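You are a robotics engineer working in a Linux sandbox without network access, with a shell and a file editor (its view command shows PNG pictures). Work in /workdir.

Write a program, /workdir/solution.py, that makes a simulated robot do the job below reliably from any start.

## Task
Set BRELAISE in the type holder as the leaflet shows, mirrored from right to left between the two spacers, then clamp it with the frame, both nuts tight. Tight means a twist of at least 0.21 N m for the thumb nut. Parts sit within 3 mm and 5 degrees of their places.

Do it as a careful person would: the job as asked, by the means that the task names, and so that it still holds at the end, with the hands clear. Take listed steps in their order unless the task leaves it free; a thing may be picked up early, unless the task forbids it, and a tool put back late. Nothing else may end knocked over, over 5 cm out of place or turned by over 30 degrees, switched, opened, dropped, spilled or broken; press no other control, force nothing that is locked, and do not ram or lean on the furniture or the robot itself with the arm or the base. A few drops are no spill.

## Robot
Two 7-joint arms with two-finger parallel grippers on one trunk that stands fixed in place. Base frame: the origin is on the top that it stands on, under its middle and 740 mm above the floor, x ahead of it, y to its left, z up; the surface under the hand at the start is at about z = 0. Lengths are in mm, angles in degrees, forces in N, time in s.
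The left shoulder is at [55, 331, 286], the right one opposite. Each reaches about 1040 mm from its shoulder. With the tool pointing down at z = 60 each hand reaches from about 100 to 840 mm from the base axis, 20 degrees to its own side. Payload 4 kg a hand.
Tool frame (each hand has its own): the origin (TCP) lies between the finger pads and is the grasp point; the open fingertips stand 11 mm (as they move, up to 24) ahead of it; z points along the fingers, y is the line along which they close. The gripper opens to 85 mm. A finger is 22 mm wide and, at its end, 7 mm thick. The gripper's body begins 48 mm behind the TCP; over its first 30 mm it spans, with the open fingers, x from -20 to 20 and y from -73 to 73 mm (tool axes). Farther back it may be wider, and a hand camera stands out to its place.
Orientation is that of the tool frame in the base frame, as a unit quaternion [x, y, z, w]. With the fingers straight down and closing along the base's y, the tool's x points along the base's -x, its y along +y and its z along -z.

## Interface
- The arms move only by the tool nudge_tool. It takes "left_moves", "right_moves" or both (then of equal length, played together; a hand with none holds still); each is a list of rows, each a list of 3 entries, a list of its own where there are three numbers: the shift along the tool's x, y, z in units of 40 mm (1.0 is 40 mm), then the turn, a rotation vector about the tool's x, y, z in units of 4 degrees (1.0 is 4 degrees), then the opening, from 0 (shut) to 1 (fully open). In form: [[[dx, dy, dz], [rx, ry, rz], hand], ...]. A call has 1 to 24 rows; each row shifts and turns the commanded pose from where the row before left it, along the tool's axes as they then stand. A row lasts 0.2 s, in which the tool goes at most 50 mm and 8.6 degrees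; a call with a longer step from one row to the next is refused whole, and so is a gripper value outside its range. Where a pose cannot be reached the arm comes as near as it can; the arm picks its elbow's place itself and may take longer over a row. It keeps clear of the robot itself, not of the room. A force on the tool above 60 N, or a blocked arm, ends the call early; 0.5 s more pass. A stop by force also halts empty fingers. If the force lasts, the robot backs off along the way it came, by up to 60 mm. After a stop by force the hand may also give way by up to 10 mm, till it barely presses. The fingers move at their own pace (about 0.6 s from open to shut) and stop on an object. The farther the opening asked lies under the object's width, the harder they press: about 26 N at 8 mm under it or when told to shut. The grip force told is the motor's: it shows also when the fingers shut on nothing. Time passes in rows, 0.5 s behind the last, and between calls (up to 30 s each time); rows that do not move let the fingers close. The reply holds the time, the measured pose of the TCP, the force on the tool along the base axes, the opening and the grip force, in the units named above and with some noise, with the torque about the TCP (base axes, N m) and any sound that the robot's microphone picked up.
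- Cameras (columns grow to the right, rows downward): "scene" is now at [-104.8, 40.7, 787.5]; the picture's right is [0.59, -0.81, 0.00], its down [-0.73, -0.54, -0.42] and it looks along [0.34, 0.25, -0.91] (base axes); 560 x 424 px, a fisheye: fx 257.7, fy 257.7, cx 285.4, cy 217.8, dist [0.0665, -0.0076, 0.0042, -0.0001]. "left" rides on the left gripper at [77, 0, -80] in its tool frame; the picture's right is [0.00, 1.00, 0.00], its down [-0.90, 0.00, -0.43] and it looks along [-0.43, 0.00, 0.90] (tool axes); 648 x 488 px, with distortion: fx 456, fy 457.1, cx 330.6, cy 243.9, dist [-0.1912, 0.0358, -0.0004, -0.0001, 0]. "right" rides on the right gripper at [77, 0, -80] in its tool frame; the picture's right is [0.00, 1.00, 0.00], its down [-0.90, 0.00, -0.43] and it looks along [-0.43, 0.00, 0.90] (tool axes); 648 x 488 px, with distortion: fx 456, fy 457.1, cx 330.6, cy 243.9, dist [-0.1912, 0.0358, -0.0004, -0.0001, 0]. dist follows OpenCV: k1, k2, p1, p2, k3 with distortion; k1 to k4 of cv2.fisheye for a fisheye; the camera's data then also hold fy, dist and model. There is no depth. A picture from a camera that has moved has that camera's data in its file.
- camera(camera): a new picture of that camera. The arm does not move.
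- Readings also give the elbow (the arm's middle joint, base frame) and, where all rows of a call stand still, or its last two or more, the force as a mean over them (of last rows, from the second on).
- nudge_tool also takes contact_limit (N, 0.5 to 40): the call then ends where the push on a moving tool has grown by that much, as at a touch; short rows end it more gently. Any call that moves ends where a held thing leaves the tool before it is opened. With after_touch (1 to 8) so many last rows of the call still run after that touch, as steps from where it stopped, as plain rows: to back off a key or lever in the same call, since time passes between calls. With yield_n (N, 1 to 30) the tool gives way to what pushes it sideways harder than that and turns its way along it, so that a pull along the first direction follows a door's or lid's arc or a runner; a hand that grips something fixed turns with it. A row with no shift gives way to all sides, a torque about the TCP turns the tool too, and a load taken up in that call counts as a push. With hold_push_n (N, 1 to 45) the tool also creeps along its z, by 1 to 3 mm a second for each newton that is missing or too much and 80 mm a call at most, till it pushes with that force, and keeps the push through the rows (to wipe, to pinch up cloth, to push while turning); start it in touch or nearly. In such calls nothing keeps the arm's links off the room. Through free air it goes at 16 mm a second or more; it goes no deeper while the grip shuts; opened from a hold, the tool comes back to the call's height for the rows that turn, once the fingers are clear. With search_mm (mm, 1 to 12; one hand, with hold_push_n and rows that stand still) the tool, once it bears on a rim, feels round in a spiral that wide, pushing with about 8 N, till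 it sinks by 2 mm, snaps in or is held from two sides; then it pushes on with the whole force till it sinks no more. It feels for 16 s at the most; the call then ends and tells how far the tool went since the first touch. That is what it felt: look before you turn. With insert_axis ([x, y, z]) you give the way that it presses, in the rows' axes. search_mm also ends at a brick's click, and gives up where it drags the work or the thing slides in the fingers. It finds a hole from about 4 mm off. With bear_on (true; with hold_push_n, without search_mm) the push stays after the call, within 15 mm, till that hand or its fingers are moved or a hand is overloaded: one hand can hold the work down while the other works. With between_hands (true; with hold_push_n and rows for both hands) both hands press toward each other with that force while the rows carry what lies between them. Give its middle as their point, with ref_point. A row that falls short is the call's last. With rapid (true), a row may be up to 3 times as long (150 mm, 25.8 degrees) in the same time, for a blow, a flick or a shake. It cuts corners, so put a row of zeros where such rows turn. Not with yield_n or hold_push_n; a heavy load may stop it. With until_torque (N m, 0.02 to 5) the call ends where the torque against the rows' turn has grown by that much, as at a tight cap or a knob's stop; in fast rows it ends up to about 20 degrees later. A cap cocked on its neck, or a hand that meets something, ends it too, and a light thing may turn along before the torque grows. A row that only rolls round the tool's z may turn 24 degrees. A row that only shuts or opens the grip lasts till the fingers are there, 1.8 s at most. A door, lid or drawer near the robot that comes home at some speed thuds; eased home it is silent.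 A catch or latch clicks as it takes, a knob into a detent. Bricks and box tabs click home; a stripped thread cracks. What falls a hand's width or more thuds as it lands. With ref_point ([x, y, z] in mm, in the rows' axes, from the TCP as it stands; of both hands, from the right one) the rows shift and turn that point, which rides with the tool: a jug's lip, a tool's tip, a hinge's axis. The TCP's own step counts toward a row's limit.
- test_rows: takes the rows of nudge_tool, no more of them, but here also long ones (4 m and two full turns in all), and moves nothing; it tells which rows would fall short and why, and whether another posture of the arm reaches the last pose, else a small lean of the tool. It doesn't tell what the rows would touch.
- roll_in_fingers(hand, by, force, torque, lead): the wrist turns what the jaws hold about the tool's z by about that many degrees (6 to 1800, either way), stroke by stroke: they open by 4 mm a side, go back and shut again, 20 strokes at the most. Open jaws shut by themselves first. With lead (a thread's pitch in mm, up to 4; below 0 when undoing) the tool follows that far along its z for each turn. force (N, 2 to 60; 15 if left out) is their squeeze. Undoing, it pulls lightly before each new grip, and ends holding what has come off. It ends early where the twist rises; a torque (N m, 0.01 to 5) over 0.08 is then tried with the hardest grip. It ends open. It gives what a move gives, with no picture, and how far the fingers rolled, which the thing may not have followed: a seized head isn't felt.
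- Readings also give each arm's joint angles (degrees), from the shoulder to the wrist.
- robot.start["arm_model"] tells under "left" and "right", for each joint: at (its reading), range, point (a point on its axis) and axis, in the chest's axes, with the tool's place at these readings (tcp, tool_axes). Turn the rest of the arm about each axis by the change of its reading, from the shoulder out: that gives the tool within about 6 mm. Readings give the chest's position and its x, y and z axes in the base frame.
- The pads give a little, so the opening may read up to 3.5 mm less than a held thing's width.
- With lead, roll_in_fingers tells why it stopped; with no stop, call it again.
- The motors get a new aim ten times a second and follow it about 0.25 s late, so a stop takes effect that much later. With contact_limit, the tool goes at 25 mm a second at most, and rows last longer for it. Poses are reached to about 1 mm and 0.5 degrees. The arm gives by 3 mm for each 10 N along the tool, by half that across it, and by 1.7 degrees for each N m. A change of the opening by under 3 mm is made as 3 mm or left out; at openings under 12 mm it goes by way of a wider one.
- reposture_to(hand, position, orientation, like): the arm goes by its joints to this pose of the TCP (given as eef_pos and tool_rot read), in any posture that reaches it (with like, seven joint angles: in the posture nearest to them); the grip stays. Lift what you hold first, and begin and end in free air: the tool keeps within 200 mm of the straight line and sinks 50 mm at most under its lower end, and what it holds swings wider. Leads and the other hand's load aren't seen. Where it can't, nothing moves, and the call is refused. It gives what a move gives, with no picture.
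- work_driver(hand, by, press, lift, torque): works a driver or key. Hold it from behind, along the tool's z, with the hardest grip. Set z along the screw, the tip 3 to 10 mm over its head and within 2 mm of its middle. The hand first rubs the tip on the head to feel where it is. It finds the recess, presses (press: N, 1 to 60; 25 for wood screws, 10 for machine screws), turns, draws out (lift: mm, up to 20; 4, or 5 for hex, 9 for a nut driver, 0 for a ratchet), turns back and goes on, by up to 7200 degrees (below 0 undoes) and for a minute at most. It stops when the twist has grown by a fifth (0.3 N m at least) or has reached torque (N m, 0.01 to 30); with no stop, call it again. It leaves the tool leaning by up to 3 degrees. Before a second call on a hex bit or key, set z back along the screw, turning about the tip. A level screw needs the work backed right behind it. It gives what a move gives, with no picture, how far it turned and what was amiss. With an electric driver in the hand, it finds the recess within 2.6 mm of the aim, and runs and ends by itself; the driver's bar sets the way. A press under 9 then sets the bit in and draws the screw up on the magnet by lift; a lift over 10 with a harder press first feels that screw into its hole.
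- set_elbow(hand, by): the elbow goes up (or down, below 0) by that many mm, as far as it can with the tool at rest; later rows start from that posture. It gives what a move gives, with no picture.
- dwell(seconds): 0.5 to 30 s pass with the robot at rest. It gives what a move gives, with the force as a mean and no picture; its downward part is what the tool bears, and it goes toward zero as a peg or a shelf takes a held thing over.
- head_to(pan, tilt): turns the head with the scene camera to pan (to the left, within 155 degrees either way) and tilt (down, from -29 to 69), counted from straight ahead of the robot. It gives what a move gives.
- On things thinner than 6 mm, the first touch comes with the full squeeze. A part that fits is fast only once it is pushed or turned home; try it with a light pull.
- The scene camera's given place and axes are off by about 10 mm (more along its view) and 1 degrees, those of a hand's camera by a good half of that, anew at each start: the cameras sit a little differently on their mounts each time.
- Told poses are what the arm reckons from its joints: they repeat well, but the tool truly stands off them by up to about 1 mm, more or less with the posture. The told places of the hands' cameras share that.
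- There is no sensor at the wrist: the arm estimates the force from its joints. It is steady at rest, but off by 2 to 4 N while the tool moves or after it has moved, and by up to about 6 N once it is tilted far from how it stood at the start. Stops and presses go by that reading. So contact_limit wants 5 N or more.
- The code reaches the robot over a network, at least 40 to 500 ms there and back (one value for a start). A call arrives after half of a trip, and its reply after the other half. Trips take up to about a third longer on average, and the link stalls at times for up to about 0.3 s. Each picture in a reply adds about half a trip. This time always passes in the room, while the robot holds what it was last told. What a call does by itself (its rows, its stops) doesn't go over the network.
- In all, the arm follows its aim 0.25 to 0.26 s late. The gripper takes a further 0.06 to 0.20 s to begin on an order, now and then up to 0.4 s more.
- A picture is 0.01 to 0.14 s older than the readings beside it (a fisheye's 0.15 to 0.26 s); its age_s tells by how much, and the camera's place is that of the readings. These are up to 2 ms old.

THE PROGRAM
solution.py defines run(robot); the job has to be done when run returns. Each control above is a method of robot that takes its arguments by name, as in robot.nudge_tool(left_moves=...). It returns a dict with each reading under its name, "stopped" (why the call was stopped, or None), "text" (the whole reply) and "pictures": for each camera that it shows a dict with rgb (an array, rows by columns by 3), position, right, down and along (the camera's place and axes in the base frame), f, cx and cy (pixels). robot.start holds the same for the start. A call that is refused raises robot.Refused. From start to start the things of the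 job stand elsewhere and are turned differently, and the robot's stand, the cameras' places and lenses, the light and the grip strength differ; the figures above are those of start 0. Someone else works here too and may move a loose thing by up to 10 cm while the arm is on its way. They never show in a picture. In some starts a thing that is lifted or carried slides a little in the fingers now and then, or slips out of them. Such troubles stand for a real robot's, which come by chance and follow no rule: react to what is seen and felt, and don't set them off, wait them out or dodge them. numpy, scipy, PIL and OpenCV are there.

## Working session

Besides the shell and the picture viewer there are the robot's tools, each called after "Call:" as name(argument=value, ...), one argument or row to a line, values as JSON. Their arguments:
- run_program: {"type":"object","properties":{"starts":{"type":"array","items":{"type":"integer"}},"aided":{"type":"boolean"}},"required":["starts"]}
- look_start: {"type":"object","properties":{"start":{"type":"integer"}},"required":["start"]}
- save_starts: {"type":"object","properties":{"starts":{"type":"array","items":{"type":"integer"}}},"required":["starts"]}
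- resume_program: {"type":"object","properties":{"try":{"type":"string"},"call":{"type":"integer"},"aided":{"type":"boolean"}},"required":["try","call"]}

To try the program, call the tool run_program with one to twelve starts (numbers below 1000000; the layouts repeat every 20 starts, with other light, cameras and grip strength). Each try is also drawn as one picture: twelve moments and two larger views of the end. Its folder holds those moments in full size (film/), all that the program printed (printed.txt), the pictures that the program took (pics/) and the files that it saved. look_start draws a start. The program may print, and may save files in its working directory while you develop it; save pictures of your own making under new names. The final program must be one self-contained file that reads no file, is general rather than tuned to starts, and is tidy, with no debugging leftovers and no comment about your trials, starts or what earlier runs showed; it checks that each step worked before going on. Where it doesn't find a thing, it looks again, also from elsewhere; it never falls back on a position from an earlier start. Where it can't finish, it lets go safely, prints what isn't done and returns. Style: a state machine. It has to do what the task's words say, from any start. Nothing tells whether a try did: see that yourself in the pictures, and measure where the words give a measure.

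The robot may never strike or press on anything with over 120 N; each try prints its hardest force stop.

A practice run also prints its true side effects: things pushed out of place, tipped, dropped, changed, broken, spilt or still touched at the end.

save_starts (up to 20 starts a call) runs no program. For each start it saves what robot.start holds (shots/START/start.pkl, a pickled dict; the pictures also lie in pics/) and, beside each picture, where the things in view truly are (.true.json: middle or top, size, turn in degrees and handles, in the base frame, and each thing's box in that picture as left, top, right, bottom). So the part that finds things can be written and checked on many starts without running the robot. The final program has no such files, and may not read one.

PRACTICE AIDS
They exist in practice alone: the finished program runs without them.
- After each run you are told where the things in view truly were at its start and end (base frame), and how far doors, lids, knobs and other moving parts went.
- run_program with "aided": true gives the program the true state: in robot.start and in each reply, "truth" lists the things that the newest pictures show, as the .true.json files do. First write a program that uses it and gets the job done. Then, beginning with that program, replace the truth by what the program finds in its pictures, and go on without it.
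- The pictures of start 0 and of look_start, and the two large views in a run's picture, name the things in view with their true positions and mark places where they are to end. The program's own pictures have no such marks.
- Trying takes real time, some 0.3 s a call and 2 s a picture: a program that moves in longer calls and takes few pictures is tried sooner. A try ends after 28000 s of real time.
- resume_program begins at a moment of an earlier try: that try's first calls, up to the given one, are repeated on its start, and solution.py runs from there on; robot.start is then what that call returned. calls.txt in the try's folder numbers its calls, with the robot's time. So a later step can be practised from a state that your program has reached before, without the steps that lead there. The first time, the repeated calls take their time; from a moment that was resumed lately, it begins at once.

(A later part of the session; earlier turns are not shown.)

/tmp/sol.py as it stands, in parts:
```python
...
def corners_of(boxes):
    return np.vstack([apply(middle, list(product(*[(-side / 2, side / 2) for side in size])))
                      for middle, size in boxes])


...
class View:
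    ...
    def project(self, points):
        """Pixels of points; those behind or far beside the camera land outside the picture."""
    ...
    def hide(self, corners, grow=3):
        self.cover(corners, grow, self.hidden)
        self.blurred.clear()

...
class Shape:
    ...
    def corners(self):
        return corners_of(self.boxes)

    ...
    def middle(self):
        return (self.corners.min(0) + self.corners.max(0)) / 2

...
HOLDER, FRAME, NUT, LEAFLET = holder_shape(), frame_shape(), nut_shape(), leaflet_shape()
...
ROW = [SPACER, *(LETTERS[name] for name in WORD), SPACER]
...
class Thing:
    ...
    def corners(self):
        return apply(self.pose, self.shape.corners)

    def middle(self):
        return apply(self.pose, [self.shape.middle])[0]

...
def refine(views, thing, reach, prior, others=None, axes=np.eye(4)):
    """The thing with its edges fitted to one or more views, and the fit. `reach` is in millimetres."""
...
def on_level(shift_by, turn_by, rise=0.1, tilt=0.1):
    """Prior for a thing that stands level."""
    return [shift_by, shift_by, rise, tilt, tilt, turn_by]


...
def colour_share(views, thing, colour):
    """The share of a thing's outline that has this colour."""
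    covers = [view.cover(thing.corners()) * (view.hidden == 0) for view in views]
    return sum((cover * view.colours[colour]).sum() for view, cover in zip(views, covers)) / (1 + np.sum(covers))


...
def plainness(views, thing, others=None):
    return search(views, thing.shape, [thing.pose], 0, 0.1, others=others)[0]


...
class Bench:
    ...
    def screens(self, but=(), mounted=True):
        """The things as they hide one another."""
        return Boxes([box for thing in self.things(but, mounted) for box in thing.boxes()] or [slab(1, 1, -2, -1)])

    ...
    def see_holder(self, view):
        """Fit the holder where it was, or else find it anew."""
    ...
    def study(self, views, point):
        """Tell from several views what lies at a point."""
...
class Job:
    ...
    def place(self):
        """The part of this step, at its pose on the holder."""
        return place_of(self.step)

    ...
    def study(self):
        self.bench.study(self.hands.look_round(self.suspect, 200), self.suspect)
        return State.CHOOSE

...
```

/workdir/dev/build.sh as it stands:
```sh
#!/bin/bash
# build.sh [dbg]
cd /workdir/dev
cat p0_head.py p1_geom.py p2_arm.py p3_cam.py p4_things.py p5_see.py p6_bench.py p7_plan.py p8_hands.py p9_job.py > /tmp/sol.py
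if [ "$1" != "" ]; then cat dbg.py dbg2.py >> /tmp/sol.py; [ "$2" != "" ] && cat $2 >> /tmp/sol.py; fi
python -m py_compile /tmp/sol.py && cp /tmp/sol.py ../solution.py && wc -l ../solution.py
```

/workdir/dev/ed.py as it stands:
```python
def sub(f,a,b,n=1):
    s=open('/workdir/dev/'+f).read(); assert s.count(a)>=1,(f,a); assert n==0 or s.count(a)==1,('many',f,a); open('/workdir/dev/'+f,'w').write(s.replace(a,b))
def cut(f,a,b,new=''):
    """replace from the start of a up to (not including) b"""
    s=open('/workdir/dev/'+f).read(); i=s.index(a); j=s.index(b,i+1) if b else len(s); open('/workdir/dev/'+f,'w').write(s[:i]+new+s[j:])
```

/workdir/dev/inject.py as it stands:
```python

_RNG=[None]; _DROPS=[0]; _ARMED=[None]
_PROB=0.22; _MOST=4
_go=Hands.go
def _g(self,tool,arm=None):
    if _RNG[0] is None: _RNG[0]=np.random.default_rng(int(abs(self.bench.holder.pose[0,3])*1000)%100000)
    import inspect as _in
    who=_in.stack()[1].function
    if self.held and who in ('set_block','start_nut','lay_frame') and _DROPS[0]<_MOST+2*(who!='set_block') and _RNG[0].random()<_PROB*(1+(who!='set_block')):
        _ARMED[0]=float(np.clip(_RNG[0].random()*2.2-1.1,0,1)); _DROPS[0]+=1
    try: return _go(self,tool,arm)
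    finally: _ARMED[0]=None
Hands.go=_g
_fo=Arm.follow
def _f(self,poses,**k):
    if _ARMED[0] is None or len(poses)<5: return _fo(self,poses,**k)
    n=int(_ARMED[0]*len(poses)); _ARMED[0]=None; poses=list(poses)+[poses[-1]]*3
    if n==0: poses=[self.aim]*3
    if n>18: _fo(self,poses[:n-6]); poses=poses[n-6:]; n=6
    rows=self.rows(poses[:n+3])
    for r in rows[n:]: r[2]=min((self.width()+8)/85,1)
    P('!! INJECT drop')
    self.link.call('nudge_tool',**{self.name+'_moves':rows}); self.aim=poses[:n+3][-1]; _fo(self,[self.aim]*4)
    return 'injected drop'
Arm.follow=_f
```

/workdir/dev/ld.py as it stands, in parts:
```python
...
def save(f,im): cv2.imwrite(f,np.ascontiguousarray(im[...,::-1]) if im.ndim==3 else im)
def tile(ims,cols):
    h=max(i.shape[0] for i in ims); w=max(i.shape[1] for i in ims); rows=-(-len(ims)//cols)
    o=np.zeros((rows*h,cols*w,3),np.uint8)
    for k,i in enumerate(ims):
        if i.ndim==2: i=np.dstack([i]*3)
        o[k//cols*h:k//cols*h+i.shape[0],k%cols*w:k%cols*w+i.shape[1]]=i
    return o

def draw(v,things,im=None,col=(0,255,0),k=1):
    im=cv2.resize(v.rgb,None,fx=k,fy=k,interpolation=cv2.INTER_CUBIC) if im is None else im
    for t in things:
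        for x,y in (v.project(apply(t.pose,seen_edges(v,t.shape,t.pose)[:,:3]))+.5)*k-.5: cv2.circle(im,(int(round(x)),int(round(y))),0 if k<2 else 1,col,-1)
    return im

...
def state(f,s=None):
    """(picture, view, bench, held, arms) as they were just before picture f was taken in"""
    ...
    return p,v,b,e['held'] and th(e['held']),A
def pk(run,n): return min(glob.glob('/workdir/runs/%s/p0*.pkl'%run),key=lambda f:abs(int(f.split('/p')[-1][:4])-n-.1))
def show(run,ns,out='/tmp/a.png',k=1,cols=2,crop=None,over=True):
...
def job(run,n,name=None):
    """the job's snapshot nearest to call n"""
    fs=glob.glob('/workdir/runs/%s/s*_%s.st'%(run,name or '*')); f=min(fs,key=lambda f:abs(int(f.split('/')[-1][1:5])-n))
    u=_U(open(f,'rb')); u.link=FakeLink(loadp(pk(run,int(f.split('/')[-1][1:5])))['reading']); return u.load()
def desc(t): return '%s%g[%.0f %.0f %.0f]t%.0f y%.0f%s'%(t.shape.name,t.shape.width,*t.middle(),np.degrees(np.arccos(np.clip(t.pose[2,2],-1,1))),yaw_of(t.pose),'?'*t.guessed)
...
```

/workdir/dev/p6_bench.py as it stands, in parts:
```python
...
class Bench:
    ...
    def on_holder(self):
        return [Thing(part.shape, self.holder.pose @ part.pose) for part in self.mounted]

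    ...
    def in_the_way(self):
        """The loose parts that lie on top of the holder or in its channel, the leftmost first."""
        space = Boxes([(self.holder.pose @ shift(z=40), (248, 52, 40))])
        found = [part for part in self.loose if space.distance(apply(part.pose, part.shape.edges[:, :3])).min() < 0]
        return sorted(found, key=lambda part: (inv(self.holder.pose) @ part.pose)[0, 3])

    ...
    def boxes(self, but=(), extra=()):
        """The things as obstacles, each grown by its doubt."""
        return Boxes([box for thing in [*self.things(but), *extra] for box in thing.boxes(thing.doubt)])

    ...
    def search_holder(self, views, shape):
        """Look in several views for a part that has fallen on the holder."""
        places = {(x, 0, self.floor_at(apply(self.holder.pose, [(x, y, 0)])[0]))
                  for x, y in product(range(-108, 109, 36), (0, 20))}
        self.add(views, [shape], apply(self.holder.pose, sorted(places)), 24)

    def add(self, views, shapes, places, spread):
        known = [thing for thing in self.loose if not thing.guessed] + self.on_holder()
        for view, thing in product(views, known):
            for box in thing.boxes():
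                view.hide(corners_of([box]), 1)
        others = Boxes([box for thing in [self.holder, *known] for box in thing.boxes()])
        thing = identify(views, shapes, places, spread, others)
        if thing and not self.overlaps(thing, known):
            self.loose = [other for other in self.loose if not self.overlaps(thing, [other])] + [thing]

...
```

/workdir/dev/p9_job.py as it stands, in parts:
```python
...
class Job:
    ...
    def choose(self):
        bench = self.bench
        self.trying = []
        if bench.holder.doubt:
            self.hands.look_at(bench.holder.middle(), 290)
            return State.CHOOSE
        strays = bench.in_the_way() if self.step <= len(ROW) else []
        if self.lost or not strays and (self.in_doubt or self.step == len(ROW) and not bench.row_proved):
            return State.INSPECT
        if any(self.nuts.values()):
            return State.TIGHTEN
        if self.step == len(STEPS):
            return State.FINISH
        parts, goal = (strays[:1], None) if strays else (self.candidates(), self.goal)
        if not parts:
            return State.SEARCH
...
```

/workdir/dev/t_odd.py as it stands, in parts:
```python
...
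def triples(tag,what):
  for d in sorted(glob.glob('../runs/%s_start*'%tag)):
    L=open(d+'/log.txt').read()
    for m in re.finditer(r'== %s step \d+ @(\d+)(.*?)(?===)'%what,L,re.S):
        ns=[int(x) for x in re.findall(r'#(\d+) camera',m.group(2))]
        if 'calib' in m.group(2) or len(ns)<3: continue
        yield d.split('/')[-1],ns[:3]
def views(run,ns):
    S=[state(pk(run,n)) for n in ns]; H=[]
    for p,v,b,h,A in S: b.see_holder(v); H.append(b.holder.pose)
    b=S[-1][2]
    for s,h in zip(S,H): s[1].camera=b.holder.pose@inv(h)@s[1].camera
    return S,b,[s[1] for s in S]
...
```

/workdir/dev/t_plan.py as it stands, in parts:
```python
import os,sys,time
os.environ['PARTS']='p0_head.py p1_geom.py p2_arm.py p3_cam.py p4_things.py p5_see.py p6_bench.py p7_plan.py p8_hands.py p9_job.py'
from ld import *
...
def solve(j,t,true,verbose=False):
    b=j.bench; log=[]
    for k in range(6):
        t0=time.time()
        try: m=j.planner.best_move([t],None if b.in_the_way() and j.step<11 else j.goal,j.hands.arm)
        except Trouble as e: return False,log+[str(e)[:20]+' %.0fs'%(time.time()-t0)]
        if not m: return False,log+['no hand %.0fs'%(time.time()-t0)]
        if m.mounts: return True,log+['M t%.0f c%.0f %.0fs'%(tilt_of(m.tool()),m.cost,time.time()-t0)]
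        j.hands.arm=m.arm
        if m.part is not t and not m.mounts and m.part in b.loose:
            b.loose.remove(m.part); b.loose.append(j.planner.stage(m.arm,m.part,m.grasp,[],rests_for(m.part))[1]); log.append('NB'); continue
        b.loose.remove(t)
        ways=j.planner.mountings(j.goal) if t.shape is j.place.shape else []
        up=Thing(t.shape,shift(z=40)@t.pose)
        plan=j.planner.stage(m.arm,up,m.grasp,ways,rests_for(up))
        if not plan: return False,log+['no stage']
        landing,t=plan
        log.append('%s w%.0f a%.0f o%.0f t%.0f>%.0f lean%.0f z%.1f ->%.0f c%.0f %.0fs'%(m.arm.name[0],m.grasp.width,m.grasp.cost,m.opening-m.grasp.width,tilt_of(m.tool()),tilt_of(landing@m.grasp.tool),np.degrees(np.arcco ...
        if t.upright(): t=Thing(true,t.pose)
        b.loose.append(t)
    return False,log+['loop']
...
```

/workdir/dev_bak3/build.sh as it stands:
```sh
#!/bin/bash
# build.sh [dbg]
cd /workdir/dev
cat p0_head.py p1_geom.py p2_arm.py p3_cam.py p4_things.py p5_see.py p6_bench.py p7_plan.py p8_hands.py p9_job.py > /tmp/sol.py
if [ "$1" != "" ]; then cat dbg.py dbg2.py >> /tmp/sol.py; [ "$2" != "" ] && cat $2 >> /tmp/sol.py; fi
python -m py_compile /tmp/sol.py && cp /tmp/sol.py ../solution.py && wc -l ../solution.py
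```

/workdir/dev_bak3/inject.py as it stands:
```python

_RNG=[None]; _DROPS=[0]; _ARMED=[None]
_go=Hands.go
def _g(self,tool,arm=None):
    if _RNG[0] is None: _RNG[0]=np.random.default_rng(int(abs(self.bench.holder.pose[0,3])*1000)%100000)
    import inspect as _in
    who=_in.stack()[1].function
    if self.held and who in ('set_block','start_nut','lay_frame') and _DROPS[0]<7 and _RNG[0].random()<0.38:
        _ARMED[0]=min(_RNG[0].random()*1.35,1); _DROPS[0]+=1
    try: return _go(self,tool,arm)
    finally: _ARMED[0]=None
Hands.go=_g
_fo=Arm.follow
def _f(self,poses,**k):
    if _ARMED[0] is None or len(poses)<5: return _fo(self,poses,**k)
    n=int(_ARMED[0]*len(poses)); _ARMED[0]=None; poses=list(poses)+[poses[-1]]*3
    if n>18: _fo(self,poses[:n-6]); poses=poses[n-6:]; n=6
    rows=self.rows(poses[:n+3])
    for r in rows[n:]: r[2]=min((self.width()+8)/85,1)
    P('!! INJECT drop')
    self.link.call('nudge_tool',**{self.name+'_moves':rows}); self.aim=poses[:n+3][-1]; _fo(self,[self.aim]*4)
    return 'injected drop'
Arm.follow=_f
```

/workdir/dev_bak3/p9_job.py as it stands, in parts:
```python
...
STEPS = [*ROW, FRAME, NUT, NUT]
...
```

View /tmp/a.png

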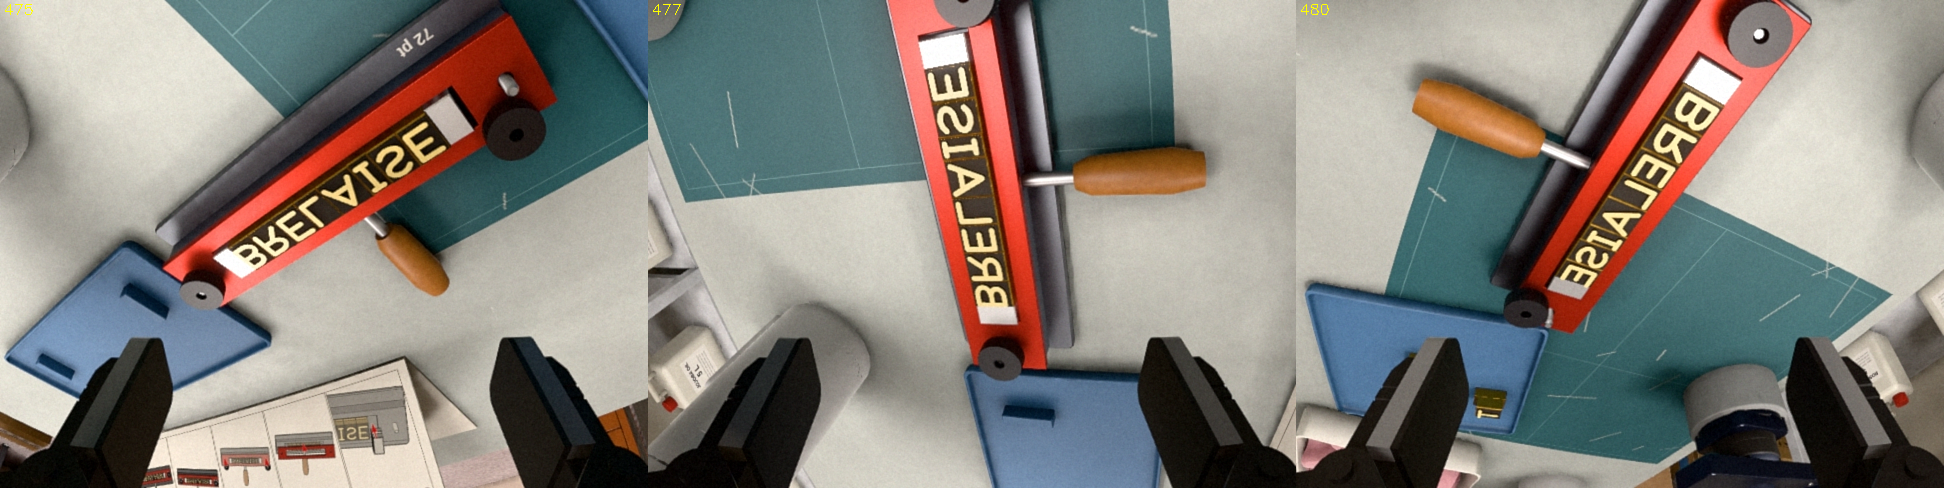

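```bash
cd /workdir/dev; python - <<'E'
from ed import *
sub('p6_bench.py','''        known = [thing for thing in self.loose if not thing.guessed] + self.on_holder()
        for view, thing in product(views, known):
            for box in thing.boxes():
                view.hide(corners_of([box]), 1)
''','''        """Take in the part that several views show near one of these places, with the known ones blanked out."""
        sure, mounted = [thing for thing in self.loose if not thing.guessed], self.on_holder()
        known, floor = sure + mounted, max(place[2] for place in places)
        for view, thing in product(views, sure + [part for part in mounted if part.corners()[:, 2].max() > floor + 1]):
            for box in thing.boxes():
                view.hide(corners_of([box]), 1)
''')
E
python - <<'E'
from t_plan import *
from t_odd import triples, views
import ld
run='018_start16'; ns=[475,477,480]
S,b,vs=views(run,ns); n0=list(b.loose)
b.search_holder(vs,NUT)
print([desc(t) for t in b.loose if t not in n0],[desc(t) for t in b.in_the_way()])
j=job(run,473,'inspect'); t=[t for t in b.loose if t not in n0][0]; j.bench.loose=[t]
print(solve(j,t,NUT))
E
```

```text
['nut0[258 -87 39]t0 y0'] ['nut0[258 -87 39]t0 y0', 'spacer14[227 -315 14]t108 y-89?']
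(False, ['no hand can bring th 0s'])
```

```bash
cd /workdir/dev; python - <<'E'
from ed import *
sub('p9_job.py','''        strays = bench.in_the_way() if self.step <= len(ROW) else []
''','''        strays = [part for part in bench.in_the_way() if part.shape in STEPS[self.step:] or self.step <= len(ROW)]
''')
sub('t_plan.py',"None if b.in_the_way() and j.step<11 else j.goal","None if b.in_the_way() else j.goal")
E
python - <<'E'
from t_plan import *
from t_odd import triples, views
import ld
run='018_start16'; ns=[475,477,480]
S,b,vs=views(run,ns); n0=list(b.loose)
b.search_holder(vs,NUT)
j=job(run,473,'inspect'); t=[t for t in b.loose if t not in n0][0]; j.bench.loose=[t]
print(solve(j,t,NUT))
E
python t_plan.py 0 150 nut | tail; time python t_id.py 018
```

```text
(True, ['r w28 a0 o13 t0>0 lean0 z0.0 ->0 c103 1s', 'M t0 c4 0s'])
6 8_start16 461 side nut nut0[300 -418 18]t90 y17 False r w28 a0 o13 t20>46 lean24 z-0.0 ->0 c186 0s | r w28 a0 o13 t0>0 lean0 z0.0 ->0 c100 0s | r w28 a0 o13 t0>0 lean0 z0.0 ->0 c100 0s | r w28 a0 o13 t0>0 lean0 z0.0 ->0 c100 0s | r w28 a0 o13 t0>0 lean0 z0.0 ->0 c100 0s | r w28 a0 o13 t0>0 lean0 z0.0 ->0 c100 0s | loop
17 8_start16 461 side nut nut0[299 -359 18]t90 y-143 False r w28 a8 o13 t18>56 lean24 z-0.0 ->0 c212 0s | r w28 a0 o13 t0>0 lean0 z0.0 ->0 c100 0s | r w28 a0 o13 t0>0 lean0 z0.0 ->0 c100 0s | r w28 a0 o13 t0>0 lean0 z0.0 ->0 c100 1s | r w28 a0 o13 t0>0 lean0 z0.0 ->0 c100 1s | r w28 a0 o13 t0>0 lean0 z0.0 ->0 c100 0s | loop
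58 8_start16 461 up nut nut0[315 -409 12]t0 y-28 False r w28 a0 o13 t10>10 lean0 z0.0 ->0 c114 1s | r w28 a0 o13 t0>0 lean0 z0.0 ->0 c100 1s | r w28 a0 o13 t0>0 lean0 z0.0 ->0 c100 0s | r w28 a0 o13 t0>0 lean0 z0.0 ->0 c100 1s | r w28 a0 o13 t0>0 lean0 z0.0 ->0 c100 0s | r w28 a0 o13 t0>0 lean0 z0.0 ->0 c100 1s | loop
110 8_start3 451 down nut nut0[285 -244 12]t180 y9 True l w28 a21 o13 t0>0 lean180 z0.0 ->180 c121 1s | l w28 a21 o13 t40>50 lean90 z0.0 ->90 c216 0s | l w28 a0 o13 t30>36 lean24 z-0.0 ->0 c184 0s | M t0 c1 0s
128 8_start19 308 down nut nut0[268 -150 12]t180 y-55 True l w28 a21 o6 t0>0 lean180 z0.0 ->180 c321 2s | l w28 a21 o13 t40>50 lean90 z0.0 ->90 c216 0s | l w28 a0 o13 t30>36 lean24 z-0.0 ->0 c184 0s | M t0 c1 0s
ok 147 of 150 [ 0 47 46 52  2  0  0  3]
155 good 146 time 246
('8_start14', 514, [], 'nut0[299 -290 6]t180 y-180', False, 1)
('8_start14', 549, [], 'nut0[299 -290 6]t180 y-180', False, 1)
('8_start16', 998, [], 'spacer14[358 -15 14]t151 y-0', False, 12)
('8_start16', 1026, [], 'spacer14[287 -225 10]t165 y-2', False, 2)
('8_start4', 563, [], 'nut0[340 -60 7]t180 y-180', False, 1)
('8_start4', 579, [], 'nut0[340 -60 7]t180 y-180', False, 1)
('8_start4', 594, [], 'nut0[340 -60 7]t180 y-180', False, 1)
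('8_start4', 620, [], 'nut0[336 -58 7]t180 y-180', False, 1)
('8_start4', 657, [], 'nut0[243 -109 7]t180 y-180', False, 1)
real	2m31.791s
user	4m25.379s
sys	0m8.073s
```

```bash
cd /workdir/dev; python - <<'E'
from t_odd import *
import ld
ims=[]
for run,n0 in (('018_start14',514),('018_start4',563),('018_start4',657),('018_start16',998),('018_start16',1026)):
    ns=[n for r,n in triples('018','STUDY') if r==run and n[0]==n0][0]
    j=job(run,ns[0]-2,'study'); pt=j.suspect
    S=[state(pk(run,n)) for n in ns]; vs=[s[1] for s in S]; b=S[-1][2]; b.see_holder(vs[-1]); n=list(b.loose)
    rgb=[v.rgb.copy() for v in vs]
    b.study(vs,pt); t=[t for t in b.loose if t not in n][-1]
    print(desc(t),plainness(vs,t,b.screens([t])),refine(vs,t,1,on_level(.1,.1),b.screens([t]))[1].matched,[round(plainness([v],t,b.screens([t])),2) for v in vs],colour_share(vs,t,'black'))
    for v in vs:
        c=np.clip(v.project(t.middle()).astype(int),90,[558,398]); ims.append(draw(v,[t],k=2)[2*(c[1]-90):2*(c[1]+90),2*(c[0]-90):2*(c[0]+90)])
save('/tmp/a.png',tile([ims[3*i+k] for k in range(3) for i in range(5)],5))
E
```

```text
nut0[299 -290 6]t180 y-180 0.5039280951023102 0.693939393939394 [np.float64(0.49), np.float64(0.5), np.float64(0.52)] 0.9355409256165864
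nut0[340 -60 7]t180 y-180 0.47718651096026105 0.8066465256797583 [np.float64(0.5), np.float64(0.43), np.float64(0.5)] 0.5827142408705661
nut0[243 -109 7]t180 y-180 0.38438551624615985 0.8228782287822878 [np.float64(0.42), np.float64(0.3), np.float64(0.43)] 0.5217024863042562
spacer14[358 -15 14]t151 y-0 0.30612754821777344 0.5726495726495726 [np.float64(0.31), np.float64(0.31), np.float64(0.31)] 0.00038003546997719787
spacer14[287 -225 10]t165 y-2 0.3520355224609375 0.7391304347826086 [np.float64(0.35), np.float64(0.35), np.float64(0.35)] 0.44844290657439445
```

View /tmp/a.png

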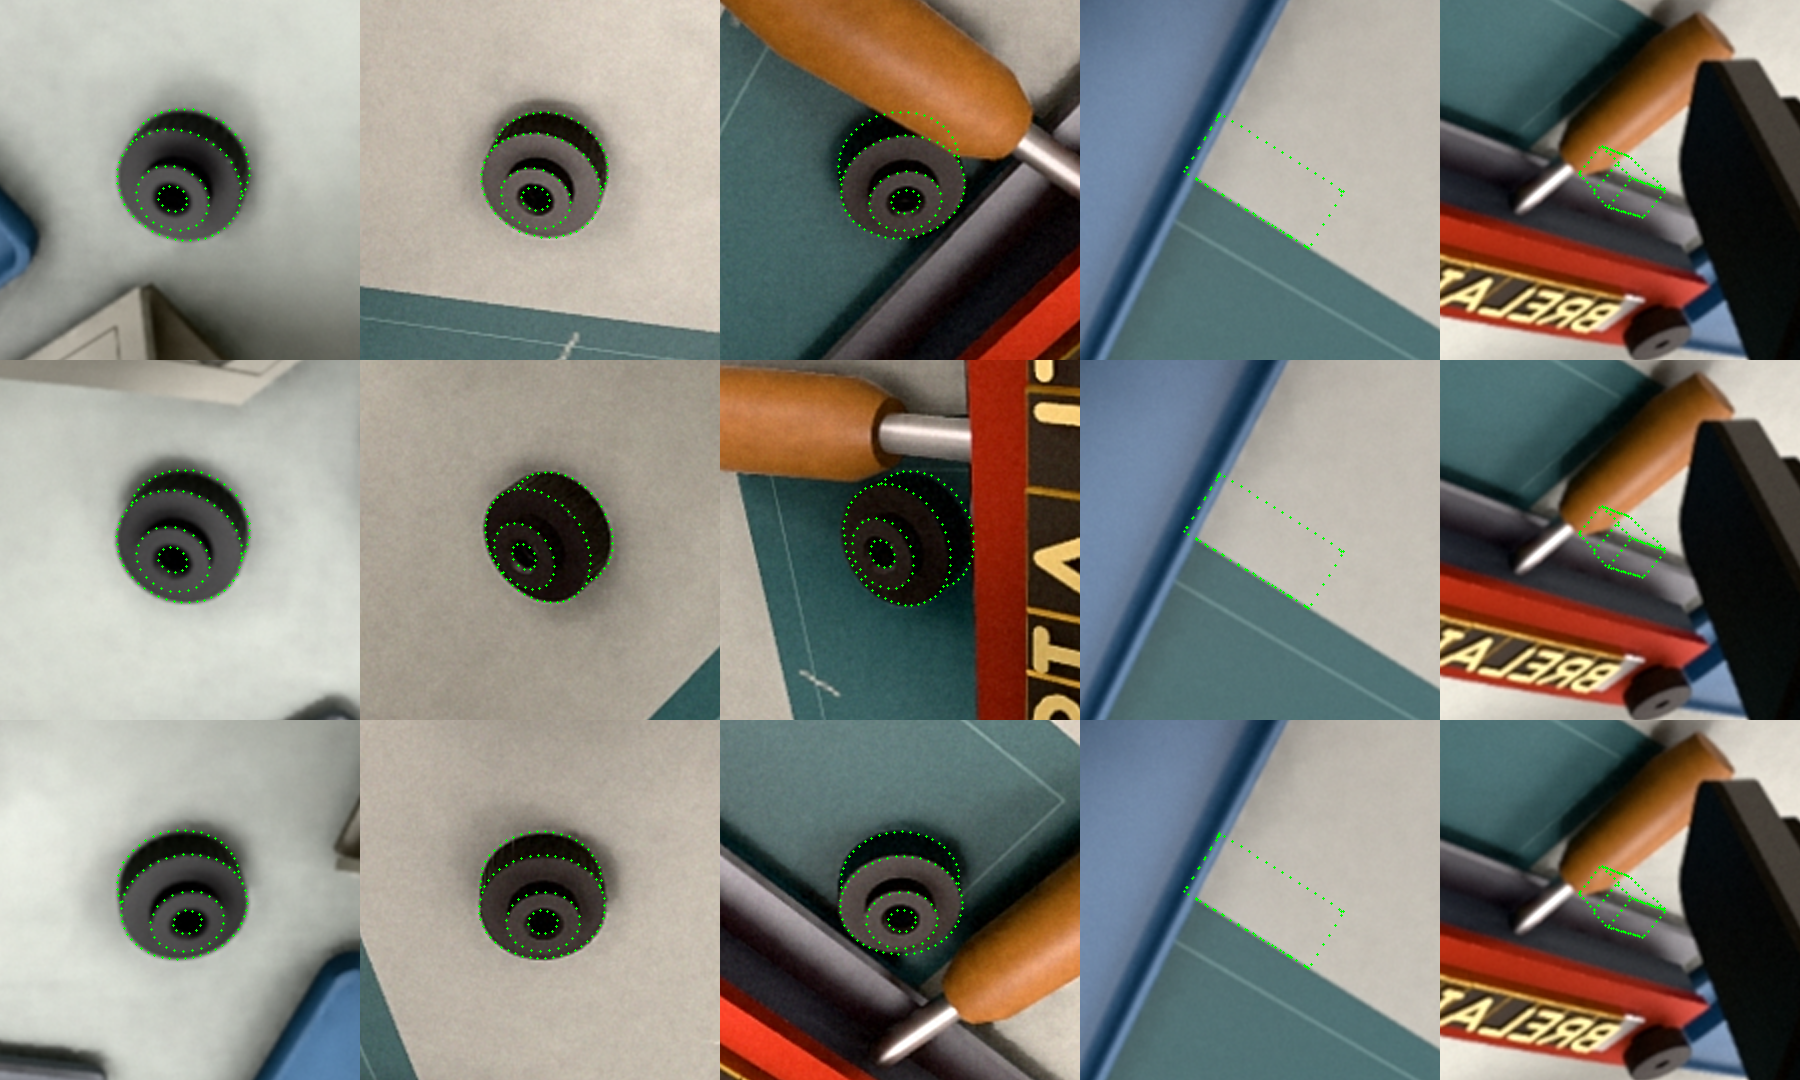

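```bash
cd /workdir/dev; sed -i "s#/p0\*.pkl#/p[0-9]*.pkl#" ld.py; cp -r /workdir/dev /workdir/dev_bak4; ./build.sh dbg inject.py
```

```text
2789 ../solution.py
```

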